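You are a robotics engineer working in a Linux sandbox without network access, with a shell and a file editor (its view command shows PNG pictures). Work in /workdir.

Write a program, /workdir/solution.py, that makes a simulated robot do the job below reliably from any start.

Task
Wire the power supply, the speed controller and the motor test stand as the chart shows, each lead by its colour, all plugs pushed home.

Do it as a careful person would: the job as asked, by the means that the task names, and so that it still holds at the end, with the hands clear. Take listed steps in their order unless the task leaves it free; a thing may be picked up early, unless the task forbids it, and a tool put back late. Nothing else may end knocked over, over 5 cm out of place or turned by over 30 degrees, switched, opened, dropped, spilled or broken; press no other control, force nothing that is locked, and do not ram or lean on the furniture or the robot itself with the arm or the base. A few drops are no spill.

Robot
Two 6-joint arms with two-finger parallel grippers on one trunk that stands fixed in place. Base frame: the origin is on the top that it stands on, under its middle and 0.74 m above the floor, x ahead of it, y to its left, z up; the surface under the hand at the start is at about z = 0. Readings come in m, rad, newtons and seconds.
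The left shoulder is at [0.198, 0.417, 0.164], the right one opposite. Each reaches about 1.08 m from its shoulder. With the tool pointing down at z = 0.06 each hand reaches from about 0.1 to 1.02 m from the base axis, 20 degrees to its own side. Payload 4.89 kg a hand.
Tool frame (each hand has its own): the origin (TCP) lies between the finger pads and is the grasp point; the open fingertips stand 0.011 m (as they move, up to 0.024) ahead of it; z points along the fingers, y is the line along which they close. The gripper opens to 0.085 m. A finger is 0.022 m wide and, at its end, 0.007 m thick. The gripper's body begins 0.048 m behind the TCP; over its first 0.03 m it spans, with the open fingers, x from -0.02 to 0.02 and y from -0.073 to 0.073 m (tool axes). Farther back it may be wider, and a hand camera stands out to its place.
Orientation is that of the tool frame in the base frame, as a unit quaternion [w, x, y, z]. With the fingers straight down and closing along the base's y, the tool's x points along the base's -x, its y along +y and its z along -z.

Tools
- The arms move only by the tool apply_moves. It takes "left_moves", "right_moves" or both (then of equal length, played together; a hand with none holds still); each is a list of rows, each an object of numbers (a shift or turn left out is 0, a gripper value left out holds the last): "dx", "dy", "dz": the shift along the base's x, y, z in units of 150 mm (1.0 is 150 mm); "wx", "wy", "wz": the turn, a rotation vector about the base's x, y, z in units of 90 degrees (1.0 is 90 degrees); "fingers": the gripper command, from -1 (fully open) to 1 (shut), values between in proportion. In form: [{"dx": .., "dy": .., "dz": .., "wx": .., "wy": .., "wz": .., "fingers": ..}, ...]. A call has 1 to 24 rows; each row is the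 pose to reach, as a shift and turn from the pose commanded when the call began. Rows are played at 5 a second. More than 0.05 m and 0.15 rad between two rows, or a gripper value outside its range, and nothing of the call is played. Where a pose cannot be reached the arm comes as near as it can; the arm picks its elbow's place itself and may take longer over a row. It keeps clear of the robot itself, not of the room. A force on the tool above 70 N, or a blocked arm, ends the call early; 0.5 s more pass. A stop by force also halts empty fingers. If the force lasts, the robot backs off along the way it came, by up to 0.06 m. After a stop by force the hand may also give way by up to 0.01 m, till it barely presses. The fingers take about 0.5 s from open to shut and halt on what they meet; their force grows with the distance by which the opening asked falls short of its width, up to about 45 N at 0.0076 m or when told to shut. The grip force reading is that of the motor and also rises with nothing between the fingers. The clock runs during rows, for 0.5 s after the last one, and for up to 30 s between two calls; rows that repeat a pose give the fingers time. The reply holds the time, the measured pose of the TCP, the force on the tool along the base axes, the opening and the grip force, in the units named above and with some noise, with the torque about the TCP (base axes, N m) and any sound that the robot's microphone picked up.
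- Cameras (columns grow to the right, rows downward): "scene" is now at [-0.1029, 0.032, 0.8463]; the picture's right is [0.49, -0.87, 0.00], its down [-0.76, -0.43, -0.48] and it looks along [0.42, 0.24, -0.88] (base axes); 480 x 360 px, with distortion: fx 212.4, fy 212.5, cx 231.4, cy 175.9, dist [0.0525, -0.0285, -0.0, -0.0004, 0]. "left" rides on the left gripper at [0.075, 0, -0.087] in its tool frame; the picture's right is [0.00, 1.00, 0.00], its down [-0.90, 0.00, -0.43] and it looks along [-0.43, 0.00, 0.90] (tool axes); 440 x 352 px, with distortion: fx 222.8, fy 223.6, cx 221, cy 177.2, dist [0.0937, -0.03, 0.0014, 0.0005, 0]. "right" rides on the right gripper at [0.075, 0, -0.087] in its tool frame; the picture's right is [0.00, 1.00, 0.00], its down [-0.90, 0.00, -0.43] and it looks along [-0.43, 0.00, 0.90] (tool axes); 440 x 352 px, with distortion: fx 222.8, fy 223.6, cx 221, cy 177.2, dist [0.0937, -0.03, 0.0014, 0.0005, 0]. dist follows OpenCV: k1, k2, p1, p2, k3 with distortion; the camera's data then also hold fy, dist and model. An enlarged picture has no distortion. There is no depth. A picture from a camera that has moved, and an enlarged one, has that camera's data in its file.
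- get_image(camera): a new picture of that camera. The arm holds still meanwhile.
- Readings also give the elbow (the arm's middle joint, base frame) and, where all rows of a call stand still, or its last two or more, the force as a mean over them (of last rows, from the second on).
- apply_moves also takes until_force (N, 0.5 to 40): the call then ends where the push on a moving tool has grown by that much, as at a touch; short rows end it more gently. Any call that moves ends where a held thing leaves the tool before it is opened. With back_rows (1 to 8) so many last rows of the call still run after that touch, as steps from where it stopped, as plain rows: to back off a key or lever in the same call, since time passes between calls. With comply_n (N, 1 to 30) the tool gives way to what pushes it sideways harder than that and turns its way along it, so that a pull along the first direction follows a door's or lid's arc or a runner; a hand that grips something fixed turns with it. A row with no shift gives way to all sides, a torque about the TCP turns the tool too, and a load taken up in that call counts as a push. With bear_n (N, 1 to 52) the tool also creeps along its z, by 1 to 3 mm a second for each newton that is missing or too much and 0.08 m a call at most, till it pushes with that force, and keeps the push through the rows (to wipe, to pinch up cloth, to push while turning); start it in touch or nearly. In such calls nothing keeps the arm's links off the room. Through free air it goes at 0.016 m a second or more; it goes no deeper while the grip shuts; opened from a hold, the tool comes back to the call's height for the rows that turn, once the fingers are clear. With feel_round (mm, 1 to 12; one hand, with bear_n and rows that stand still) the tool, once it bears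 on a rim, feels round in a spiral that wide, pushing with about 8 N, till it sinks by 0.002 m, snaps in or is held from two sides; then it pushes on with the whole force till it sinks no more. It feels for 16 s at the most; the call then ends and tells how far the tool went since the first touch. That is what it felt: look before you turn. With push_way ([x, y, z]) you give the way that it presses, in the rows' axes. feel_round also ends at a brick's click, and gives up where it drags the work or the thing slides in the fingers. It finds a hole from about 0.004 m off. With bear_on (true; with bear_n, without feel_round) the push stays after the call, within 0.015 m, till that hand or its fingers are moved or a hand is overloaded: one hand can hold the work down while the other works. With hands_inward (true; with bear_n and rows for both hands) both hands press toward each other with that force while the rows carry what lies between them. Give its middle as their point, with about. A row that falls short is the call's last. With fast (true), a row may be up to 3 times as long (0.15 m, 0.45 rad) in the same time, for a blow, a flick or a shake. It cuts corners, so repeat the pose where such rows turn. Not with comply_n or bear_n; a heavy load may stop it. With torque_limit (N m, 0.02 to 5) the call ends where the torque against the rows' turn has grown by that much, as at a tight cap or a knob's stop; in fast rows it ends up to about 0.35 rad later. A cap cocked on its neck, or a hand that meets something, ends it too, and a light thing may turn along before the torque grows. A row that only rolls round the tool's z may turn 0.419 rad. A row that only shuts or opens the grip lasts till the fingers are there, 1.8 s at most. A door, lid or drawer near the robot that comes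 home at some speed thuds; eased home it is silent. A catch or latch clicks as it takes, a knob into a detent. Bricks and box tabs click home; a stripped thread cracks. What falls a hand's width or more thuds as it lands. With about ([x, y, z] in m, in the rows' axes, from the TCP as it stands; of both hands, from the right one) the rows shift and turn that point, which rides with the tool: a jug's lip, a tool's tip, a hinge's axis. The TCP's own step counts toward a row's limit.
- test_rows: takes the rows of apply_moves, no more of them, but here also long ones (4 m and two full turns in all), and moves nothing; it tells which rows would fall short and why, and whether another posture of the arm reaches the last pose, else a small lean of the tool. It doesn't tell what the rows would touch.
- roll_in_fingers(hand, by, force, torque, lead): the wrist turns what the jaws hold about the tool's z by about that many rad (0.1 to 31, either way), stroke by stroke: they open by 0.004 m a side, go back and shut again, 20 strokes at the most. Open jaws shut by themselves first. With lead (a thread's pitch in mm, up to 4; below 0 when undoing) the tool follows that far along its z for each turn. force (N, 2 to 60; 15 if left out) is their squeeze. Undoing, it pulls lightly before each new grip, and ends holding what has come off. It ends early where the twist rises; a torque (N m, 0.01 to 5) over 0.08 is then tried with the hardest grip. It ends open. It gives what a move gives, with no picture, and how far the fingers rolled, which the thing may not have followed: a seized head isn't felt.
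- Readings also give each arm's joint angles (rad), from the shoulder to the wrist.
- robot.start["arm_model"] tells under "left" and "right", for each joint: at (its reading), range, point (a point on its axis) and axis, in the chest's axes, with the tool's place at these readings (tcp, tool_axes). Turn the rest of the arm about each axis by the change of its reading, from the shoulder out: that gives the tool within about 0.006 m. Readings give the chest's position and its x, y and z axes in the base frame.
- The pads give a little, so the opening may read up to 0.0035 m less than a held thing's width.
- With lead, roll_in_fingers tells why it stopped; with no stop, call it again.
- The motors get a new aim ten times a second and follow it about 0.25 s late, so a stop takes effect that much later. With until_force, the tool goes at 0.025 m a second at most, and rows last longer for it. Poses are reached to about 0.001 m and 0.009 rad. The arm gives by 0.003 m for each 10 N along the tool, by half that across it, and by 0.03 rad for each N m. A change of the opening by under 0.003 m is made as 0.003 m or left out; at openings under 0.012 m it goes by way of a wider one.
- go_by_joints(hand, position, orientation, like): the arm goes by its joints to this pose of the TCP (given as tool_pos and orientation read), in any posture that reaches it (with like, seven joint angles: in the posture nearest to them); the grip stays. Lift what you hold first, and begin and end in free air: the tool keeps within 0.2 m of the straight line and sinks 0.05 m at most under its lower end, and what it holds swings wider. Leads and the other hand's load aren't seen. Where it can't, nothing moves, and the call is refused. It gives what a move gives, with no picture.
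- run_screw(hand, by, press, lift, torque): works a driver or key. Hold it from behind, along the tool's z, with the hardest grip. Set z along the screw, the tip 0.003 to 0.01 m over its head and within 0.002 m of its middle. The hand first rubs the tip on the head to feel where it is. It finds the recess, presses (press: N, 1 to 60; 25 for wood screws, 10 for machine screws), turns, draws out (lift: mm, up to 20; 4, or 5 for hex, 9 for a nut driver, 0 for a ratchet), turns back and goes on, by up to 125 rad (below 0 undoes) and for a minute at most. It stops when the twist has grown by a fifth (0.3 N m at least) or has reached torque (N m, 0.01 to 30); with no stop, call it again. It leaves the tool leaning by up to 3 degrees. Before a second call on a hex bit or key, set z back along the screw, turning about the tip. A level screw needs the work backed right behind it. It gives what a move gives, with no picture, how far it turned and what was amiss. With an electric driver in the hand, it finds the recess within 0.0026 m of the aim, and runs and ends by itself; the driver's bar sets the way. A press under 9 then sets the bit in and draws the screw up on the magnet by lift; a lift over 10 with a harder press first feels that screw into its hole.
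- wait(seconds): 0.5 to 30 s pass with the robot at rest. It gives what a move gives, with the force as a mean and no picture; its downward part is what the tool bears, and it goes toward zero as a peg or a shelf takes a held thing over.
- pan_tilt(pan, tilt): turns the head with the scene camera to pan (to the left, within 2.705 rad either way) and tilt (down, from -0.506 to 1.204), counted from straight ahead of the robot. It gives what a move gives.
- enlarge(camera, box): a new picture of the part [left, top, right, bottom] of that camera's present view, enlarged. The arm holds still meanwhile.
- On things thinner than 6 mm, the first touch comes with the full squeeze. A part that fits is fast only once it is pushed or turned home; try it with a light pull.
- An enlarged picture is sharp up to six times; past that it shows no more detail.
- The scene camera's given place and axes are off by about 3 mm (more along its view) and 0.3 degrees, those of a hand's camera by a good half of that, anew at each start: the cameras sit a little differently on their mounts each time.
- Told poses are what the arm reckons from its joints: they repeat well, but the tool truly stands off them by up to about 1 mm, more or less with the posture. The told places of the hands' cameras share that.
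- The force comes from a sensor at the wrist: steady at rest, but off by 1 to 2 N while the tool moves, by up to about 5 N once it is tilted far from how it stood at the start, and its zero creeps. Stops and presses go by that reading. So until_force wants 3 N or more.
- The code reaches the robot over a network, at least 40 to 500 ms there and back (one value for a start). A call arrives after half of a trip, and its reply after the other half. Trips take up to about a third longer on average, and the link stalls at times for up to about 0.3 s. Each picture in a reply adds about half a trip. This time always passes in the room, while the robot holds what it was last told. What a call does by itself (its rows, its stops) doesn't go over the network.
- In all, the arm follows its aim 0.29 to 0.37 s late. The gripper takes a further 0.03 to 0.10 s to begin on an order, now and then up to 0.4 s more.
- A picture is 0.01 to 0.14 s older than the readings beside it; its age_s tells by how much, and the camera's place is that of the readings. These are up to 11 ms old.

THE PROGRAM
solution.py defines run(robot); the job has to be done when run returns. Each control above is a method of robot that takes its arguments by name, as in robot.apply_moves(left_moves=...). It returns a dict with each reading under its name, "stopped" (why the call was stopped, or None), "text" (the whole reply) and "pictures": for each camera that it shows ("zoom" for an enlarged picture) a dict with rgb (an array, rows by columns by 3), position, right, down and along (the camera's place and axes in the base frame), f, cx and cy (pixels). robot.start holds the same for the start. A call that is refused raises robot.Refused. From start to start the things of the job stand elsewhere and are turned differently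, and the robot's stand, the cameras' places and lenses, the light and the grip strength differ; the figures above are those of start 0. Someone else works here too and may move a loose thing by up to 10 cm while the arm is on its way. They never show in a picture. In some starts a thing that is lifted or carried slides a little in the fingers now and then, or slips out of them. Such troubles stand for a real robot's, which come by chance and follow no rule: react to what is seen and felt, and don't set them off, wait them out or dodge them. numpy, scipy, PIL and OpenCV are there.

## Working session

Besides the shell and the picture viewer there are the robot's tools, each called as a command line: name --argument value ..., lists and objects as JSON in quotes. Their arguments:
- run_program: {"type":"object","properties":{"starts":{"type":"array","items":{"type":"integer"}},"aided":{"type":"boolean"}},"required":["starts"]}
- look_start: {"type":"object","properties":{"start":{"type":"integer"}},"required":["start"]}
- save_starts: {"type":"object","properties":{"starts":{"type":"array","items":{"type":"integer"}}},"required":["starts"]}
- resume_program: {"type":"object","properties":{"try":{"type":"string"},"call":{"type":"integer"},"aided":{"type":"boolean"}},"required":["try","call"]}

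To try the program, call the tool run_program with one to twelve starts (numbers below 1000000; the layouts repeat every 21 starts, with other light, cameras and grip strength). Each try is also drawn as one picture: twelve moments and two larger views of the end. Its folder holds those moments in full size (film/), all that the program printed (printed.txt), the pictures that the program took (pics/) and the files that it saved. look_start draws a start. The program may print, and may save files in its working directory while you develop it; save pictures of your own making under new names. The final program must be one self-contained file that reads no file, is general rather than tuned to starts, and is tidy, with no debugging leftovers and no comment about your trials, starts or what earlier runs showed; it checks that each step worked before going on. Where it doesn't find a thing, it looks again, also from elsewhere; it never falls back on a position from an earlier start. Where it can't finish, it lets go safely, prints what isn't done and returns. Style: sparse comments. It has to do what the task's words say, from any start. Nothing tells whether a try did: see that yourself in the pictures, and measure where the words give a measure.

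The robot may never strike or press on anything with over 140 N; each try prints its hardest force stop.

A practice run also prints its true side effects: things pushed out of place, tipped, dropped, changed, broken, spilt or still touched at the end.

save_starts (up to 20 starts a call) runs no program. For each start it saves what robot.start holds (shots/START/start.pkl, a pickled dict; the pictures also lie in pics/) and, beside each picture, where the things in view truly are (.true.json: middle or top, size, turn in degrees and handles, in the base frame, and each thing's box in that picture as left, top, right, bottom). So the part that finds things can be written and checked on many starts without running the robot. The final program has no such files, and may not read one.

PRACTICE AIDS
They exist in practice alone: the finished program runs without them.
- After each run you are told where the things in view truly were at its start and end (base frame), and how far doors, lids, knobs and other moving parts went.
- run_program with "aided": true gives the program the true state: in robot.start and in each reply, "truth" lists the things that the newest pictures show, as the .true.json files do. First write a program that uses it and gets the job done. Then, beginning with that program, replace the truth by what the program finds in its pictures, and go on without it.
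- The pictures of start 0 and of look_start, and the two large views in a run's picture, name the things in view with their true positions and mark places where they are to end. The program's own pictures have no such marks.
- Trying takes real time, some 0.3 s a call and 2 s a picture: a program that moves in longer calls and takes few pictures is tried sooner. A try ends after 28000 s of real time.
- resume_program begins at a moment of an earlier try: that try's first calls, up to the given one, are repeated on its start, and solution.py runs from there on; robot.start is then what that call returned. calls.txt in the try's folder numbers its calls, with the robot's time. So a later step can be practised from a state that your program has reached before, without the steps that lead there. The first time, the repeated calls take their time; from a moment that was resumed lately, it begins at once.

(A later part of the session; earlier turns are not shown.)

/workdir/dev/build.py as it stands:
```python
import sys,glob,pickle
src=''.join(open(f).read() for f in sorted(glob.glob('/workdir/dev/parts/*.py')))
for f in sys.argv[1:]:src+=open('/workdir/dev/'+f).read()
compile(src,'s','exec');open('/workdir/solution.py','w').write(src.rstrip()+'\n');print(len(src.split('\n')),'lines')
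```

```bash
cd /workdir/dev; sed -n '421,$p' parts/d_job.py
```

```text
        """Moves a plug that is held upright to a handy place, and lets it go there."""
        hand = self.hand
        back = (plug.front - hand.pose[:3]) @ toward(plug.bearing)
        for berth in self.berths(plug.front):
            # The cord turns the plug part of the way back.
            turn = wrap(berth.bearing - plug.bearing)
            spot = berth.front - back * toward(berth.bearing)
            goal = np.r_[spot[:2], hand.pose[2] + .001, hand.pose[3] + turn + np.clip(turn / 2, -.4, .4), 0]
            way = [hand.pose, shifted(hand.pose, .025 * UP), shifted(goal, .025 * UP), goal]
            if self.room.clearance(steps(way), max(hand.width, PINCH)) > 0:
                log('LAY', berth.front, np.degrees(berth.bearing))
                hand.go(way[1:], step=.015, snag=SNAG)
                self.leave(.05)
                return berth
        raise Setback('no room to lay the %s plug' % self.colour)

    def check_hold(self):
        if not GRIPPED[0] < self.hand.width < GRIPPED[1]:
            raise Setback('the %s plug has slipped' % self.colour)

    def sight(self, socket, bearing):
        """With the pin over a socket: its tip in the tool frame, the pitch that stands it upright, and the socket."""
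        hand = self.hand
        self.check_hold()
        view = hand.zoom(hand.where(PIN_TIP), 4)
        tip, frame, fit = find_held(view, hand.where(PIN_TIP), PIN_AXES @ hand.axes.T)
        ring, clear = find_ring(view, self.sockets[socket], toward(bearing + np.pi / 2))
        log('      held', (frame * [1e3, 1e3, 57, 57]).round(1), round(fit, 2), 'ring', ((ring - self.sockets[socket]) * 1e3).round(1), round(clear, 2))
        if fit < .62:
            raise Setback('the %s plug sits badly in the fingers' % self.colour)
        pitch = SET + np.clip(frame[2] - np.clip(frame[2], -.035, .035), -.15, .35)
        if clear < .5 or (clear < .68 and np.linalg.norm(ring - self.sockets[socket]) > .0035):
            ring = self.sockets[socket] + .001 * UP
        return Sighting(hand.axes.T @ (tip - hand.pose[:3]), pitch, ring, clear > .7)

    def sweep(self, socket, bearing, seen, stroke):
        """Draws the pin low across a socket, which pushes cords off it."""
        hand, hover = self.hand, self.seat_pose(socket, bearing, .014)
        ways = ([pose_with(seen.tip, seen.ring + x * stroke + z * UP, bearing, seen.pitch)
                 for x, z in ((0, rise), (-start, rise), (-start, .002), (end, .002), (end, .004))] + [hover]
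                for end, start, rise in product((.034, .024, .014), (.02, .012), (.05, .014)))
        poses = self.room.first_clear(hand.pose, ways, hand.width, self.tether())
        log('SWEEP', SOCKETS[socket], stroke, poses and (poses[3] - poses[2])[:3])
        if poses and not hand.follow(poses, step=.012, rest=2, snag=SNAG):
            hand.go([hover], step=.012, rest=2, snag=SNAG)

    def enter(self, socket, bearing, seen):
        """Gets the pin into the socket's mouth; gives the tip, the socket and the force reading in free air."""
        hand, depth = self.hand, 0
        for attempt in range(5):
            if attempt:
                hand.go([shifted(hand.pose, .008 * UP), self.seat_pose(socket, bearing, .014)], step=.01, rest=2)
                seen = self.sight(socket, bearing)
            line = (seen.tip - hand.camera) / np.linalg.norm(seen.tip - hand.camera)
            tip, ring = seen.tip + depth * line, seen.ring
            hand.go([pose_with(tip, ring + .003 * UP, bearing, seen.pitch)], step=.006, rest=2)
            zero = hand.force[2]
            for force in (8, 9, 14):
                hand.press(zero + force, 5)
                sunk = (ring - hand.where(tip))[2]
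                log('      tip', ((hand.where(tip) - ring) * 1e3).round(1), 'depth %.1f' % (depth * 1e3))
                if sunk > .0035 or (sunk < .0022 and hand.force[2] - zero > 4):
                    break
            if sunk <= .0035:
                # On the rim, the height of the touch tells how far along the line of sight the tip really is.
                depth += np.clip(sunk / (hand.axes @ line)[2], -.005, .005)
                if attempt:
                    hand.press(zero + 12, 3, feel_round=5)
            if (ring - hand.where(tip))[2] > .0035:
                return tip, ring, zero
        raise Setback('the %s plug does not find %s' % (self.colour, SOCKETS[socket]))

    def push(self, forces, floor):
        """Presses down ever harder until the plug has snapped and sinks no more; False if the hand gets too low."""
        hand = self.hand
        for force in forces:
            height, snapped = hand.pose[2], hand.heard['snap']
            hand.press(force, 5)
            if hand.pose[2] < floor or not hand.holds:
                return False
            if snapped and hand.pose[2] > height - .0005:
                return True
        return False

    def shove(self, socket, zero):
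        """Pushes a plug home by its shoulder, for when the barrel slides in the fingers; False if none is there."""
        hand, bearing = self.hand, self.seated[socket][3]
        shoulder = self.seated[socket][:3] + tool_axes(self.seated[socket]) @ PIN_TIP + (PIN + BARREL) * UP
        hand.open(PINCH)
        hand.go([shifted(hand.pose, .015 * UP)], step=.008)
        for pitch in rad([-20, -30, -40]):
            home = self.room.unwound(pose_with(FINGER_END, shoulder - .0045 * np.tan(pitch) * UP, bearing, pitch))
            if self.room.clearance(steps([hand.pose, shifted(home, .014 * UP), home]), PINCH) > 0:
                break
        for proud in (.004, .009, .014):
            hand.go([shifted(home, proud * UP)], step=.012, opening=PINCH, rest=2)
            hand.close(.008)
            if hand.width < .0095:
                break
            hand.open(PINCH)
        if hand.holds:
            self.push(zero + np.array([28, 34, 40, 46]), home[2] - .004)
        log('      shoved', round((hand.pose[2] - home[2]) * 1e3, 1), hand.holds and hand.heard['snap'] > 0)
        return hand.holds

    def seat(self, socket):
        """Pushes the held plug home; if it won't go, sweeps the socket clear and tries once more."""
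        hand, bearing = self.hand, self.hand.pose[3]
        strokes = cycle(rad([180, 270, 0, 90]))
        for again in (False, True):
            seen = self.sight(socket, bearing)
            for count in range(4):
                if seen.clear and (count or not again):
                    break
                self.sweep(socket, bearing, seen, toward(self.room.row[2] + next(strokes)))
                seen = self.sight(socket, bearing)
            hand.heard['snap'] = 0
            tip, ring, zero = self.enter(socket, bearing, seen)
            mouth = ring + np.clip(hand.where(tip) - ring, -.001, .001) * [1, 1, 0]
            self.seated[socket] = pose_with(PIN_TIP, mouth - PIN * UP, bearing, SET)
            self.doubted.add(socket)
            floor = pose_with(tip, ring - PIN * UP, *hand.pose[3:])[2] - .0015
            home = self.push(zero + np.array([20, 25, 30, 35, 40]), floor)
            log('      tip', ((hand.where(tip) - ring) * 1e3).round(1), home)
            if home or (self.shove(socket, zero) and hand.heard['snap']):
                self.doubted.remove(socket)
            self.update_room()
            self.leave()
            if socket not in self.doubted:
                return
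            self.unplug(socket)
        raise Setback('the %s plug does not go home in %s' % (self.colour, SOCKETS[socket]))

    def leave(self, distance=.09):
        """Opens and draws the fingers back along their length; a loop of cord slips off once they lean along its pull."""
        hand = self.hand
        hand.open(max(hand.opening, NARROW))
        start, back = hand.pose, -hand.axes[:, 2]
        leant = [pose_with(FINGER_END, hand.where(FINGER_END) + .04 * back, start[3], pitch)
                 for pitch in np.copysign(rad([75, 60, 0]), start[4])]
        straight = [[shifted(start, distance * way)]
                    for way in (back, UP, UP + [.6, 0, 0], UP - [.5, 0, 0], UP + [0, .5, 0], UP - [0, .5, 0])]
        bent = [[shifted(start, .04 * back), pose, shifted(pose, -.07 * tool_axes(pose)[:, 2])] for pose in leant]
        for way in straight[:1] + bent + straight[1:]:
            if self.room.clearance(np.array(way[-2:]), hand.opening) > 0 and hand.follow(way, step=.02, snag=8.):
                hand.wary = False
                return
        raise Setback('the fingers are caught in a cord')

    def unplug(self, socket):
        """Pulls a plug out and keeps it over its socket; tells whether it had been latched."""
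        hand, pose = self.hand, self.seated[socket]
        hand.travel(shifted(pose, .05 * (toward(pose[3]) + UP)), opening=NARROW)
        hand.go([shifted(pose, .03 * toward(pose[3]) + .008 * UP), pose], step=.012, rest=2)
        hand.close(2 * RADIUS)
        pops, zero, gripped = hand.heard['pop'], hand.force[2], hand.width > GRIPPED[0]
        hand.follow([shifted(pose, .03 * UP)], step=.004, rest=2)
        latched, hand.heard['pop'] = hand.heard['pop'] > pops, pops
        stuck = gripped and not latched and (hand.width < GRIPPED[0] or hand.force[2] < zero - 6)
        stuck = stuck and self.shove(socket, zero)
        self.doubted.discard(socket)
        if stuck:
            self.leave()
            raise Setback('the plug in %s does not come out' % SOCKETS[socket])
        del self.seated[socket]
        self.update_room()
        return latched

    def replug(self):
        """Tries the likeliest of the doubted plugs by pulling it, and seats it again."""
        socket = min(self.doubted, key=lambda k: (k not in self.wiring[self.colour],
                                                  abs(self.sockets[k, 1] - self.hand.pose[1])))
        self.colour = next(colour for colour, ends in self.wiring.items() if socket in ends)
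        if not self.unplug(socket):
            self.doubted.clear()
        self.seat(socket)

    def first_end(self):
        """Seats the held plug of a loose lead; tells how to take the other one where it should then lie."""
        hand = self.hand
        lifted = shifted(hand.pose, .035 * UP)
        way, landing = self.plan_landing(self.colour, lifted)
        log('LANDING', round(landing.cost, 2), SOCKETS[landing.socket], landing.plug.front, np.degrees(landing.plug.bearing), np.degrees(landing.poses[0][4]))
        hand.go([lifted, way[0]], step=.03, rest=0, snag=SNAG)
        hand.go(way[1:], step=.03, rest=3)
        self.check_hold()
        self.shunned = np.vstack([self.shunned, landing.plug.front])
        hand.go(landing.poses[1:], step=.027, rest=2)
        self.seat(landing.socket)
        save()
        return self.grasp(landing.plug)

    def second_end(self, grasp):
        anchor = self.anchor(self.colour)
        socket = sum(self.wiring[self.colour]) - anchor
        self.take(grasp)
        self.hand.go([shifted(self.hand.pose, .03 * UP)], step=.015, rest=0, snag=SNAG)
        save('2')
        self.hand.go_any(self.arches(anchor, socket), self.tether(), step=.025, rest=2, snag=SNAG)
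        self.seat(socket)
        self.shunned, self.tried = NOTHING, NOTHING
        save('3')

    def draw_out(self):
        """Lifts a lead whose plugs can't be taken by its cord, and lays it out straight where there is room."""
        hand, colour = self.hand, self.colour
        cord = self.cords[colour]
        middle = np.median(cord, 0) if len(cord) else UP
        pose = next(self.pinches(cord, self.other_leads(colour), middle), None)
        if pose is None:
            raise Setback('the %s lead is not within reach' % colour)
        spot = np.r_[pose[:2], RADIUS]
        hand.travel(over(pose), opening=OPEN, rest=2)
        bench = self.look_close(spot)
        cord = bench.cord(colour)
        pose = next(self.pinches(cord[np.linalg.norm(cord - spot, axis=1) < .05],
                                 np.concatenate([bench.cord(c) for c in INKS if c != colour]), middle), None)
        self.shunned = np.vstack([self.shunned, spot])
        if pose is None:
            raise Setback('the %s cord is not where it should be' % colour)
        places = [(*self.lying(colour, lane, y, side * np.pi / 2), lane, y, side)
                  for lane, y, side in product(LANES[2::2], np.arange(-.33, .34, .06), (-1, 1)) if side * y > -.1]
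        for plug, _, lane, y, side in sorted(places, key=lambda p: p[1] + .3 * np.linalg.norm(p[0].front - spot)):
            poses = [np.r_[place(self.room.row, np.array([lane, y + side * along, z])), np.pi, 0]
                     for along, z in ((.08, DANGLE + .02), (.06, .29), (-.17, .2), (-.29, .06), (-.3, .035))]
            if self.room.clearance(steps(poses), PINCH) > .008 and self.handy(plug):
                break
        else:
            raise Setback('no room to lay the %s lead' % colour)
        log('DRAW', pose, 'to', plug.front, side)
        self.close_on(pose, PINCH, .002, .008)
        hand.go([shifted(pose, .035 * UP)], step=.015, rest=0, snag=SNAG)
        hand.go_any(self.room.routes(hand.pose, poses[0], DANGLE), step=.03, rest=3, snag=SNAG)
        hand.go(poses[1:], step=.025)
        self.leave()

    def wire_next(self):
        for stations, out in SURVEYS:
            self.survey(stations, out)
            self.colour, grasp = self.choose()
            report(self, self.colour, grasp)
            if self.plugs[self.colour]:
                break
        anchor = self.anchor(self.colour)
        afresh = grasp is None or self.misses[self.colour] % 4 == 3
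        if afresh and anchor is None:
            self.draw_out()
            self.misses[self.colour] = 0
        elif afresh:
            self.unplug(anchor)
            self.check_hold()
            self.misses[self.colour] = 0
            self.second_end(self.first_end())
        elif anchor is None:
            self.take(grasp)
            self.second_end(self.first_end())
        else:
            self.second_end(grasp)

    def set_down(self):
        """Brings what the hand holds down to the lane nearby."""
        hand = self.hand
        hand.follow([shifted(hand.pose, .03 * UP)], step=.01, snag=SNAG)
        grasps = filter(None, map(self.grasp, islice(self.berths(hand.pose[:3] * [1, 1, 0]), 5)))
        plain = (np.r_[self.room.row[0] + lane, hand.pose[1], .045, bearing, 0]
                 for bearing, lane in product((hand.pose[3], np.pi), LANES[::2]))
        ways = (way + [shifted(goal, .012 * UP)] for goal in chain((g.pose for g in grasps if g.pose[4]), plain)
                for way in chain([[over(goal)]], self.room.routes(hand.pose, over(goal), .15)))
        for _ in range(3):
            poses = self.room.first_clear(hand.pose, ways, hand.width, self.tether())
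            if poses is None or hand.follow(poses, step=.025, snag=SNAG) or not hand.holds:
                return

    def let_go(self):
        """Frees the hand after a setback."""
        hand = self.hand
        with suppress(Setback, self.robot.Refused):
            if hand.holds and hand.pose[2] > .05:
                self.set_down()
        with suppress(Setback, self.robot.Refused):
            if hand.opening < OPEN or hand.wary:
                self.leave()

    def prepare(self):
        self.raise_arms()
        self.find_units()
        self.study_chart()
        self.hand.calibrate()
        self.find_sockets()

    def empty_sockets(self):
        """Looks over the units for sockets without a plug."""
        empty = set()
        for unit in UNITS:
            middle = self.sockets[list(unit)].mean(0)
            self.look_from(middle + [.12, 0, .27], 32, .3)
            view = self.hand.zoom(middle + .015 * UP, 1.9)
            empty |= {k for k in unit if not plug_stands(view, self.sockets[k])}
        return empty

    def work(self):
        """Wires lead after lead; a step that fails is tried again in another way."""
        for _ in range(ROUNDS):
            try:
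                save()
                if self.hand.heard['pop']:
                    self.hand.heard['pop'] = 0
                    self.doubted |= self.seated.keys()
                if self.doubted:
                    log('DOUBT', self.doubted)
                    self.replug()
                elif self.open_colours():
                    self.wire_next()
                else:
                    self.doubted = self.empty_sockets() - self.rechecked
                    self.rechecked |= self.doubted
                    if not self.doubted:
                        return
            except (Setback, self.robot.Refused) as trouble:
                print('Trying again:', trouble)
                log('SETBACK', trouble)
                self.misses[self.colour or self.open_colours()[0]] += 1
                self.let_go()
        raise Setback('too many setbacks; the wiring has not been checked')

    def withdraw(self):
        with suppress(Setback, self.robot.Refused):
            self.hand.go([shifted(self.hand.pose, max(0, .25 - self.hand.pose[2]) * UP)])
            if self.room.row is not None:
                self.look_from(place(self.room.row, np.array([.13, 0, .5])), 20, .3)


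def run(robot):
    job = Job(robot)
    try:
        job.prepare()
        job.work()
    except (Setback, robot.Refused) as trouble:
        print('Stopped:', trouble)
    job.withdraw()
    for colour in job.open_colours() if job.wiring else INKS:
        print('Not done: the %s lead is not plugged in at both ends.' % colour)
    for socket in job.doubted:
        print('Not done: the plug in %s may not be home.' % SOCKETS[socket])
```

```bash
cd /workdir/dev; cp -r parts parts_v8; python3 build.py hook.py
```

```text
1469 lines
```

run_program --starts '[99,101,88,84,85,86,87,89,90,91,92,93]'

```text
start 99: the program ran to its end; ended at 893 s after 317 calls; force stops 0; side effects: none; picture: runs/039_start99/film.png
truly, at the start (base frame, m): red test lead middle [0.394, 0.055, 0.003]; red banana plug middle [0.356, 0.225, 0.006], turned 14.0 degrees; red banana plug middle [0.432, -0.115, 0.006], turned 16.0 degrees; black test lead middle [0.316, 0.581, 0.003]; black banana plug middle [0.328, 0.755, 0.006], turned -3.0 degrees; black banana plug middle [0.303, 0.407, 0.006], turned -2.0 degrees; yellow test lead middle [0.316, 0.128, 0.003]; yellow banana plug middle [0.312, 0.302, 0.006], turned 2.0 degrees; yellow banana plug middle [0.32, -0.046, 0.006], turned 177.0 degrees; blue test lead middle [0.405, 0.263, 0.003]; blue banana plug middle [0.406, 0.437, 0.006], turned 1.0 degrees; blue banana plug middle [0.404, 0.089, 0.006], turned 2.0 degrees; white test lead middle [0.387, 0.497, 0.003]; white banana plug middle [0.389, 0.671, 0.006], turned 1.0 degrees; white banana plug middle [0.386, 0.323, 0.006], turned 2.0 degrees; wiring chart middle [0.548, 0.291, 0.133], turned -85.0 degrees
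truly, at the end (base frame, m): red test lead middle [0.219, 0.523, 0.109]; red banana plug middle [0.225, 0.44, 0.046], turned 8.0 degrees; black test lead middle [0.226, 0.467, 0.102]; yellow test lead middle [0.228, 0.206, 0.082]; yellow banana plug middle [0.225, 0.33, 0.046], turned 165.0 degrees; yellow banana plug middle [0.225, 0.065, 0.046], turned 42.0 degrees; blue test lead middle [0.183, 0.183, 0.082]; blue banana plug middle [0.225, 0.285, 0.046], turned -87.0 degrees; blue banana plug middle [0.225, 0.11, 0.046], turned 6.0 degrees; white test lead middle [0.203, 0.14, 0.094]; white banana plug middle [0.225, 0.02, 0.046], turned -104.0 degrees; white banana plug middle [0.225, 0.24, 0.046], turned 17.0 degrees; wiring chart middle [0.548, 0.291, 0.133], turned -85.0 degrees
Trying again: the fingers do not hold the blue lead alone

start 101: the program ran to its end; ended at 880 s after 321 calls; force stops 0; side effects: none; picture: runs/039_start101/film.png
truly, at the start (base frame, m): red test lead middle [0.369, 0.012, 0.003]; red banana plug middle [0.354, 0.185, 0.006], turned 6.0 degrees; red banana plug middle [0.384, -0.162, 0.006], turned 8.0 degrees; black test lead middle [0.306, 0.474, 0.003]; black banana plug middle [0.298, 0.648, 0.006], turned 4.0 degrees; black banana plug middle [0.315, 0.3, 0.006], turned 5.0 degrees; yellow test lead middle [0.302, 0.059, 0.003]; yellow banana plug middle [0.298, 0.233, 0.006], turned 2.0 degrees; yellow banana plug middle [0.305, -0.115, 0.006], turned 177.0 degrees; blue test lead middle [0.392, 0.335, 0.003]; blue banana plug middle [0.397, 0.509, 0.006], turned 0.0 degrees; blue banana plug middle [0.388, 0.161, 0.006], turned 3.0 degrees; white test lead middle [0.383, 0.466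, 0.004]; white banana plug middle [0.361, 0.639, 0.006], turned 119.0 degrees; white banana plug middle [0.433, 0.303, 0.006], turned -2.0 degrees; retract box middle [0.255, 0.855, 0.016], turned -90.0 degrees
truly, at the end (base frame, m): red test lead middle [0.213, 0.479, 0.084]; red banana plug middle [0.225, 0.39, 0.046], turned 0.0 degrees; black test lead middle [0.219, 0.432, 0.092]; black banana plug middle [0.225, 0.345, 0.046], turned -6.0 degrees; yellow test lead middle [0.217, 0.143, 0.093]; yellow banana plug middle [0.225, 0.28, 0.046], turned -85.0 degrees; yellow banana plug middle [0.225, 0.015, 0.046], turned 86.0 degrees; blue test lead middle [0.181, 0.134, 0.083]; blue banana plug middle [0.225, 0.235, 0.046], turned -108.0 degrees; blue banana plug middle [0.225, 0.06, 0.046], turned 4.0 degrees; white test lead middle [0.205, 0.09, 0.096]; white banana plug middle [0.225, -0.03, 0.046], turned -113.0 degrees; white banana plug middle [0.225, 0.19, 0.046], turned 5.0 degrees; wiring chart middle [0.57, 0.288, 0.133], turned -79.0 degrees

start 88: the program ran to its end; ended at 974 s after 311 calls; force stops 0; side effects: none; picture: runs/039_start88/film.png
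truly, at the start (base frame, m): red test lead middle [0.415, 0.159, 0.003]; red banana plug middle [0.415, 0.332, 0.006], turned 1.0 degrees; red banana plug middle [0.414, -0.015, 0.006], turned 120.0 degrees; black test lead middle [0.377, 0.62, 0.003]; black banana plug middle [0.428, 0.786, 0.006], turned -15.0 degrees; yellow test lead middle [0.324, 0.158, 0.003]; yellow banana plug middle [0.331, 0.332, 0.006], turned -1.0 degrees; yellow banana plug middle [0.317, -0.016, 0.006], turned 173.0 degrees; blue test lead middle [0.396, 0.364, 0.003]; blue banana plug middle [0.382, 0.536, 0.006], turned 11.0 degrees; blue banana plug middle [0.406, 0.191, 0.006], turned 82.0 degrees; white test lead middle [0.376, 0.619, 0.003]; white banana plug middle [0.385, 0.792, 0.006], turned -2.0 degrees; white banana plug middle [0.368, 0.445, 0.006], turned -1.0 degrees; retract box middle [0.255, 1.005, 0.016], turned -90.0 degrees; receiver box middle [0.205, 1.12, 0.012], turned -90.0 degrees
truly, at the end (base frame, m): red test lead middle [0.226, 0.618, 0.123]; red banana plug middle [0.225, 0.73, 0.07], turned 159.0 degrees; red banana plug middle [0.225, 0.54, 0.046], turned 1.0 degrees; yellow test lead middle [0.223, 0.302, 0.092]; yellow banana plug middle [0.225, 0.165, 0.046], turned 23.0 degrees; blue test lead middle [0.218, 0.278, 0.093]; blue banana plug middle [0.225, 0.21, 0.046], turned 5.0 degrees; white test lead middle [0.222, 0.239, 0.095]; white banana plug middle [0.225, 0.12, 0.046], turned -118.0 degrees; wiring chart middle [0.55, 0.339, 0.133], turned -95.0 degrees

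start 84: the program ran to its end; ended at 912 s after 313 calls; force stops 0; side effects: none; picture: runs/039_start84/film.png
truly, at the start (base frame, m): red test lead middle [0.369, 0.22, 0.005]; red banana plug middle [0.25, 0.292, 0.009], turned 25.0 degrees; red banana plug middle [0.386, 0.062, 0.006], turned -14.0 degrees; black test lead middle [0.33, 0.615, 0.003]; black banana plug middle [0.334, 0.789, 0.006], turned 0.0 degrees; black banana plug middle [0.326, 0.441, 0.006], turned 1.0 degrees; yellow test lead middle [0.299, 0.137, 0.003]; yellow banana plug middle [0.299, 0.311, 0.006], turned 1.0 degrees; yellow banana plug middle [0.299, -0.037, 0.006], turned 179.0 degrees; blue test lead middle [0.375, 0.374, 0.003]; blue banana plug middle [0.375, 0.548, 0.006], turned -1.0 degrees; blue banana plug middle [0.405, 0.208, 0.006], turned -153.0 degrees; white test lead middle [0.401, 0.516, 0.003]; white banana plug middle [0.387, 0.689, 0.006], turned 7.0 degrees; white banana plug middle [0.415, 0.342, 0.006], turned 153.0 degrees; wiring chart middle [0.567, 0.489, 0.133], turned -91.0 degrees
truly, at the end (base frame, m): red test lead middle [0.191, 0.643, 0.085]; red banana plug middle [0.225, 0.54, 0.046], turned 46.0 degrees; black test lead middle [0.195, 0.6, 0.084]; black banana plug middle [0.225, 0.68, 0.07], turned 14.0 degrees; yellow test lead middle [0.224, 0.295, 0.092]; yellow banana plug middle [0.225, 0.165, 0.046], turned -174.0 degrees; blue test lead middle [0.204, 0.288, 0.081]; blue banana plug middle [0.225, 0.21, 0.046], turned 27.0 degrees; white test lead middle [0.211, 0.243, 0.087]; white banana plug middle [0.225, 0.12, 0.046], turned -90.0 degrees; white banana plug middle [0.225, 0.34, 0.046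], turned -13.0 degrees; wiring chart middle [0.567, 0.489, 0.133], turned -91.0 degrees

start 85: the program ran to its end; ended at 968 s after 336 calls; force stops 0; side effects: none; picture: runs/039_start85/film.png
truly, at the start (base frame, m): red test lead middle [0.412, 0.046, 0.003]; red banana plug middle [0.432, 0.218, 0.006], turned -6.0 degrees; red banana plug middle [0.391, -0.127, 0.006], turned -4.0 degrees; black test lead middle [0.311, 0.558, 0.003]; black banana plug middle [0.317, 0.732, 0.006], turned 0.0 degrees; black banana plug middle [0.307, 0.384, 0.006], turned 1.0 degrees; yellow test lead middle [0.333, 0.13, 0.003]; yellow banana plug middle [0.329, 0.304, 0.006], turned 2.0 degrees; yellow banana plug middle [0.337, -0.044, 0.006], turned 177.0 degrees; blue test lead middle [0.398, 0.249, 0.003]; blue banana plug middle [0.393, 0.423, 0.006], turned 3.0 degrees; blue banana plug middle [0.404, 0.076, 0.006], turned 4.0 degrees; white test lead middle [0.361, 0.545, 0.003]; white banana plug middle [0.361, 0.719, 0.006], turned 2.0 degrees; white banana plug middle [0.363, 0.371, 0.006], turned 3.0 degrees; retract box middle [0.255, 0.905, 0.016], turned -90.0 degrees
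truly, at the end (base frame, m): red test lead middle [0.217, 0.529, 0.082]; red banana plug middle [0.225, 0.63, 0.07], turned 27.0 degrees; red banana plug middle [0.225, 0.44, 0.046], turned 4.0 degrees; black test lead middle [0.213, 0.482, 0.085]; black banana plug middle [0.225, 0.58, 0.07], turned 58.0 degrees; black banana plug middle [0.225, 0.395, 0.046], turned 7.0 degrees; yellow test lead middle [0.228, 0.206, 0.082]; yellow banana plug middle [0.225, 0.33, 0.046], turned 168.0 degrees; yellow banana plug middle [0.225, 0.065, 0.046], turned 45.0 degrees; blue test lead middle [0.184, 0.182, 0.092]; blue banana plug middle [0.225, 0.11, 0.046], turned -171.0 degrees; blue banana plug middle [0.225, 0.285, 0.046], turned 108.0 degrees; white test lead middle [0.216, 0.142, 0.093]; white banana plug middle [0.225, 0.02, 0.046], turned -67.0 degrees; white banana plug middle [0.225, 0.24, 0.046], turned 10.0 degrees; wiring chart middle [0.596, 0.27, 0.133], turned -89.0 degrees
Trying again: the fingers do not hold the red lead alone
Trying again: the fingers do not hold the red lead alone

start 86: the program ran to its end; ended at 1149 s after 395 calls; force stops 0; side effects: none; picture: runs/039_start86/film.png
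truly, at the start (base frame, m): red test lead middle [0.324, 0.011, 0.003]; red banana plug middle [0.365, 0.181, 0.006], turned -15.0 degrees; red banana plug middle [0.274, -0.156, 0.006], turned -23.0 degrees; black test lead middle [0.291, 0.596, 0.003]; black banana plug middle [0.28, 0.769, 0.006], turned 5.0 degrees; black banana plug middle [0.302, 0.422, 0.006], turned 6.0 degrees; yellow test lead middle [0.244, 0.183, 0.02]; yellow banana plug middle [0.296, 0.341, 0.006], turned 178.0 degrees; yellow banana plug middle [0.127, 0.075, 0.008], turned -54.0 degrees; blue test lead middle [0.415, 0.279, 0.003]; blue banana plug middle [0.418, 0.453, 0.006], turned 1.0 degrees; blue banana plug middle [0.412, 0.105, 0.006], turned 1.0 degrees; white test lead middle [0.339, 0.588, 0.003]; white banana plug middle [0.339, 0.762, 0.006], turned 2.0 degrees; white banana plug middle [0.34, 0.414, 0.006], turned 3.0 degrees; retract box middle [0.255, 0.905, 0.016], turned -90.0 degrees
truly, at the end (base frame, m): red test lead middle [0.217, 0.518, 0.104]; red banana plug middle [0.225, 0.44, 0.046], turned -172.0 degrees; black test lead middle [0.219, 0.469, 0.104]; black banana plug middle [0.225, 0.395, 0.046], turned 12.0 degrees; yellow test lead middle [0.226, 0.204, 0.086]; yellow banana plug middle [0.225, 0.065, 0.046], turned -170.0 degrees; yellow banana plug middle [0.225, 0.33, 0.046], turned 30.0 degrees; blue test lead middle [0.184, 0.182, 0.08]; blue banana plug middle [0.225, 0.285, 0.046], turned -62.0 degrees; blue banana plug middle [0.225, 0.11, 0.046], turned 8.0 degrees; white test lead middle [0.2, 0.138, 0.09]; white banana plug middle [0.225, 0.02, 0.046], turned -84.0 degrees; white banana plug middle [0.225, 0.24, 0.046], turned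 20.0 degrees; wiring chart middle [0.56, 0.26, 0.133], turned -84.0 degrees
Trying again: the yellow lead is not within reach
Trying again: the yellow lead is not within reach
Trying again: the yellow lead is not within reach
Trying again: the yellow lead is not within reach
Trying again: the yellow lead is not within reach
Trying again: the fingers do not hold the yellow lead alone
Trying again: the yellow lead is not within reach
Trying again: the yellow lead is not within reach
Trying again: the yellow lead is not within reach
Trying again: the yellow lead is not within reach

start 87: the program ran to its end; ended at 1008 s after 363 calls; force stops 0; side effects: none; picture: runs/039_start87/film.png
truly, at the start (base frame, m): red test lead middle [0.405, 0.114, 0.003]; red banana plug middle [0.363, 0.283, 0.006], turned 11.0 degrees; red banana plug middle [0.448, -0.054, 0.006], turned -167.0 degrees; black test lead middle [0.298, 0.591, 0.003]; black banana plug middle [0.289, 0.764, 0.006], turned 4.0 degrees; black banana plug middle [0.307, 0.417, 0.006], turned 5.0 degrees; yellow test lead middle [0.301, 0.137, 0.003]; yellow banana plug middle [0.298, 0.311, 0.006], turned 2.0 degrees; blue test lead middle [0.403, 0.381, 0.003]; blue banana plug middle [0.475, 0.538, 0.006], turned 148.0 degrees; blue banana plug middle [0.391, 0.217, 0.006], turned 18.0 degrees; white test lead middle [0.399, 0.574, 0.003]; white banana plug middle [0.422, 0.747, 0.006], turned -6.0 degrees; white banana plug middle [0.381, 0.402, 0.006], turned -2.0 degrees; wiring chart middle [0.556, 0.287, 0.133], turned -98.0 degrees
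truly, at the end (base frame, m): red test lead middle [0.188, 0.589, 0.083]; red banana plug middle [0.225, 0.49, 0.046], turned 135.0 degrees; red banana plug middle [0.225, 0.68, 0.07], turned -3.0 degrees; black test lead middle [0.234, 0.511, 0.099]; black banana plug middle [0.225, 0.63, 0.07], turned -170.0 degrees; black banana plug middle [0.225, 0.445, 0.046], turned 12.0 degrees; yellow test lead middle [0.223, 0.251, 0.092]; yellow banana plug middle [0.225, 0.38, 0.046], turned 138.0 degrees; yellow banana plug middle [0.225, 0.115, 0.046], turned 27.0 degrees; blue test lead middle [0.219, 0.273, 0.079]; blue banana plug middle [0.225, 0.16, 0.046], turned -156.0 degrees; blue banana plug middle [0.225, 0.335, 0.046], turned 13.0 degrees; white test lead middle [0.22, 0.195, 0.097]; white banana plug middle [0.225, 0.07, 0.046], turned -152.0 degrees; white banana plug middle [0.225, 0.29, 0.046], turned -22.0 degrees; wiring chart middle [0.556, 0.287, 0.133], turned -98.0 degrees

start 89: the program ran to its end; ended at 857 s after 292 calls; force stops 0; side effects: none; picture: runs/039_start89/film.png
truly, at the start (base frame, m): red test lead middle [0.377, 0.148, 0.003]; red banana plug middle [0.374, 0.321, 0.006], turned 2.0 degrees; red banana plug middle [0.38, -0.026, 0.006], turned 4.0 degrees; black test lead middle [0.287, 0.639, 0.003]; black banana plug middle [0.273, 0.813, 0.006], turned 6.0 degrees; black banana plug middle [0.301, 0.466, 0.006], turned 7.0 degrees; yellow test lead middle [0.324, 0.197, 0.003]; yellow banana plug middle [0.311, 0.37, 0.006], turned 5.0 degrees; yellow banana plug middle [0.337, 0.023, 0.006], turned 180.0 degrees; blue test lead middle [0.399, 0.372, 0.003]; blue banana plug middle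 [0.399, 0.547, 0.006], turned 2.0 degrees; blue banana plug middle [0.4, 0.199, 0.006], turned 2.0 degrees; white test lead middle [0.405, 0.595, 0.003]; white banana plug middle [0.437, 0.766, 0.006], turned -9.0 degrees; white banana plug middle [0.374, 0.424, 0.006], turned -8.0 degrees; retract box middle [0.255, 1.005, 0.016], turned -90.0 degrees
truly, at the end (base frame, m): red test lead middle [0.191, 0.642, 0.085]; red banana plug middle [0.225, 0.54, 0.046], turned 81.0 degrees; red banana plug middle [0.225, 0.73, 0.07], turned 0.0 degrees; black test lead middle [0.183, 0.589, 0.089]; black banana plug middle [0.225, 0.495, 0.046], turned 99.0 degrees; black banana plug middle [0.225, 0.68, 0.07], turned 10.0 degrees; yellow test lead middle [0.233, 0.308, 0.079]; yellow banana plug middle [0.225, 0.43, 0.046], turned 171.0 degrees; yellow banana plug middle [0.225, 0.165, 0.046], turned 63.0 degrees; blue test lead middle [0.218, 0.33, 0.084]; blue banana plug middle [0.225, 0.385, 0.046], turned 172.0 degrees; blue banana plug middle [0.225, 0.21, 0.046], turned 30.0 degrees; white test lead middle [0.218, 0.24, 0.088]; white banana plug middle [0.225, 0.34, 0.046], turned 159.0 degrees; white banana plug middle [0.225, 0.12, 0.046], turned 46.0 degrees; wiring chart middle [0.572, 0.304, 0.133], turned -103.0 degrees

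start 90: the program ran to its end; ended at 976 s after 309 calls; force stops 0; side effects: none; picture: runs/039_start90/film.png
truly, at the start (base frame, m): red test lead middle [0.394, 0.181, 0.003]; red banana plug middle [0.363, 0.352, 0.006], turned 11.0 degrees; red banana plug middle [0.423, 0.01, 0.006], turned 13.0 degrees; black test lead middle [0.312, 0.649, 0.003]; black banana plug middle [0.32, 0.823, 0.006], turned -1.0 degrees; black banana plug middle [0.305, 0.475, 0.006], turned 0.0 degrees; yellow test lead middle [0.314, 0.191, 0.003]; yellow banana plug middle [0.321, 0.365, 0.006], turned -1.0 degrees; yellow banana plug middle [0.306, 0.017, 0.006], turned 173.0 degrees; blue test lead middle [0.399, 0.433, 0.003]; blue banana plug middle [0.399, 0.608, 0.006], turned 1.0 degrees; blue banana plug middle [0.405, 0.26, 0.006], turned 4.0 degrees; white test lead middle [0.4, 0.645, 0.003]; white banana plug middle [0.43, 0.817, 0.006], turned -8.0 degrees; white banana plug middle [0.372, 0.474, 0.006], turned -7.0 degrees; retract box middle [0.255, 1.005, 0.016], turned -90.0 degrees
truly, at the end (base frame, m): red test lead middle [0.187, 0.639, 0.084]; red banana plug middle [0.225, 0.54, 0.046], turned 121.0 degrees; red banana plug middle [0.225, 0.73, 0.07], turned 3.0 degrees; black test lead middle [0.192, 0.6, 0.087]; black banana plug middle [0.225, 0.495, 0.046], turned -11.0 degrees; black banana plug middle [0.225, 0.68, 0.07], turned 9.0 degrees; yellow test lead middle [0.235, 0.294, 0.084]; yellow banana plug middle [0.225, 0.165, 0.046], turned -172.0 degrees; blue test lead middle [0.227, 0.277, 0.074]; blue banana plug middle [0.225, 0.385, 0.046], turned 166.0 degrees; blue banana plug middle [0.225,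 0.21, 0.046], turned 4.0 degrees; white test lead middle [0.221, 0.25, 0.088]; white banana plug middle [0.225, 0.34, 0.046], turned 174.0 degrees; white banana plug middle [0.225, 0.12, 0.046], turned 67.0 degrees; wiring chart middle [0.579, 0.31, 0.133], turned -77.0 degrees

start 91: the program ran to its end; ended at 1052 s after 400 calls; force stops 1, the hardest at 70 N; side effects: none; picture: runs/039_start91/film.png
truly, at the start (base frame, m): red test lead middle [0.373, -0.017, 0.003]; red banana plug middle [0.37, 0.157, 0.006], turned 2.0 degrees; red banana plug middle [0.376, -0.191, 0.006], turned 4.0 degrees; yellow test lead middle [0.321, -0.067, 0.003]; yellow banana plug middle [0.338, -0.24, 0.006], turned -179.0 degrees; blue test lead middle [0.404, 0.203, 0.003]; blue banana plug middle [0.392, 0.376, 0.006], turned 6.0 degrees; blue banana plug middle [0.417, 0.029, 0.006], turned 6.0 degrees; white test lead middle [0.313, 0.389, 0.004]; white banana plug middle [0.329, 0.216, 0.006], turned -174.0 degrees; wiring chart middle [0.551, 0.311, 0.133], turned -85.0 degrees; retract box middle [0.255, 0.805, 0.016], turned -90.0 degrees
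truly, at the end (base frame, m): red test lead middle [0.217, 0.428, 0.082]; red banana plug middle [0.225, 0.34, 0.046], turned -1.0 degrees; black test lead middle [0.226, 0.377, 0.089]; black banana plug middle [0.225, 0.295, 0.046], turned -157.0 degrees; yellow test lead middle [0.215, 0.093, 0.091]; yellow banana plug middle [0.225, -0.035, 0.046], turned -173.0 degrees; yellow banana plug middle [0.225, 0.23, 0.046], turned 133.0 degrees; blue test lead middle [0.186, 0.083, 0.071]; blue banana plug middle [0.225, 0.01, 0.046], turned -178.0 degrees; blue banana plug middle [0.225, 0.185, 0.046], turned 100.0 degrees; white test lead middle [0.204, 0.04, 0.088]; white banana plug middle [0.225, -0.08, 0.046], turned -86.0 degrees; white banana plug middle [0.225, 0.14, 0.046], turned 6.0 degrees; wiring chart middle [0.551, 0.311, 0.133], turned -85.0 degrees
Trying again: the fingers do not hold the red lead alone
Trying again: the fingers do not hold the red lead alone
Trying again: the arm was held up

start 92: the program ran to its end; ended at 858 s after 289 calls; force stops 0; side effects: none; picture: runs/039_start92/film.png
truly, at the start (base frame, m): red test lead middle [0.405, -0.195, 0.003]; red banana plug middle [0.431, -0.023, 0.006], turned -7.0 degrees; red banana plug middle [0.378, -0.367, 0.006], turned -6.0 degrees; black test lead middle [0.298, 0.26, 0.003]; black banana plug middle [0.3, 0.087, 0.006], turned 3.0 degrees; yellow test lead middle [0.333, -0.21, 0.003]; yellow banana plug middle [0.37, -0.04, 0.006], turned -11.0 degrees; yellow banana plug middle [0.295, -0.38, 0.006], turned 164.0 degrees; blue test lead middle [0.408, 0.044, 0.003]; blue banana plug middle [0.412, 0.218, 0.006], turned 1.0 degrees; blue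 banana plug middle [0.405, -0.13, 0.006], turned 1.0 degrees; white test lead middle [0.332, 0.157, 0.003]; white banana plug middle [0.357, 0.329, 0.006], turned -7.0 degrees; white banana plug middle [0.307, -0.015, 0.006], turned -6.0 degrees; wiring chart middle [0.603, 0.123, 0.133], turned -85.0 degrees
truly, at the end (base frame, m): red test lead middle [0.222, 0.226, 0.087]; red banana plug middle [0.225, 0.33, 0.07], turned 85.0 degrees; red banana plug middle [0.225, 0.14, 0.046], turned 4.0 degrees; black test lead middle [0.184, 0.175, 0.087]; black banana plug middle [0.225, 0.28, 0.07], turned -123.0 degrees; black banana plug middle [0.225, 0.095, 0.046], turned 8.0 degrees; yellow test lead middle [0.226, -0.107, 0.087]; yellow banana plug middle [0.225, -0.235, 0.046], turned -178.0 degrees; yellow banana plug middle [0.225, 0.03, 0.046], turned 134.0 degrees; blue test lead middle [0.212, -0.08, 0.086]; blue banana plug middle [0.225, -0.015, 0.046], turned 179.0 degrees; blue banana plug middle [0.225, -0.19, 0.046], turned 81.0 degrees; white test lead middle [0.222, -0.157, 0.088]; white banana plug middle [0.225, -0.06, 0.046], turned -177.0 degrees; white banana plug middle [0.225, -0.28, 0.046], turned 151.0 degrees; wiring chart middle [0.603, 0.123, 0.133], turned -85.0 degrees

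start 93: the program ran to its end; ended at 1198 s after 413 calls; force stops 0; side effects: none; picture: runs/039_start93/film.png
truly, at the start (base frame, m): red test lead middle [0.438, 0.158, 0.003]; red banana plug middle [0.46, 0.331, 0.006], turned -6.0 degrees; red banana plug middle [0.415, -0.015, 0.006], turned -4.0 degrees; black test lead middle [0.427, 0.455, 0.003]; black banana plug middle [0.428, 0.629, 0.006], turned 1.0 degrees; black banana plug middle [0.427, 0.281, 0.006], turned 2.0 degrees; yellow test lead middle [0.361, 0.051, 0.003]; yellow banana plug middle [0.331, 0.223, 0.006], turned 11.0 degrees; yellow banana plug middle [0.39, -0.12, 0.006], turned -175.0 degrees; blue test lead middle [0.405, 0.299, 0.003]; blue banana plug middle [0.394, 0.473, 0.006], turned 5.0 degrees; blue banana plug middle [0.409, 0.124, 0.006], turned 170.0 degrees; white test lead middle [0.375, 0.542, 0.003]; white banana plug middle [0.359, 0.715, 0.006], turned 7.0 degrees; white banana plug middle [0.391, 0.369, 0.006], turned 8.0 degrees; wiring chart middle [0.609, 0.353, 0.133], turned -84.0 degrees
truly, at the end (base frame, m): red test lead middle [0.213, 0.528, 0.081]; red banana plug middle [0.225, 0.44, 0.046], turned -94.0 degrees; red banana plug middle [0.225, 0.63, 0.07], turned -9.0 degrees; black test lead middle [0.238, 0.463, 0.081]; black banana plug middle [0.225, 0.395, 0.046], turned -177.0 degrees; black banana plug middle [0.225, 0.58, 0.07], turned -75.0 degrees; yellow test lead middle [0.227, 0.205, 0.084]; yellow banana plug middle [0.225, 0.065, 0.046], turned -103.0 degrees; yellow banana plug middle [0.225, 0.33, 0.046], turned -8.0 degrees; blue test lead middle [0.183, 0.188, 0.069]; blue banana plug middle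 [0.225, 0.285, 0.046], turned -68.0 degrees; blue banana plug middle [0.225, 0.11, 0.046], turned 3.0 degrees; white test lead middle [0.215, 0.143, 0.089]; white banana plug middle [0.225, 0.02, 0.046], turned -48.0 degrees; white banana plug middle [0.225, 0.24, 0.046], turned 18.0 degrees; wiring chart middle [0.609, 0.353, 0.133], turned -84.0 degrees
Trying again: the red plug does not go home in controller +
Trying again: 54.4 is not a number from 1 to 52
Trying again: the red plug has slipped
Trying again: the red plug is not where it should be
```

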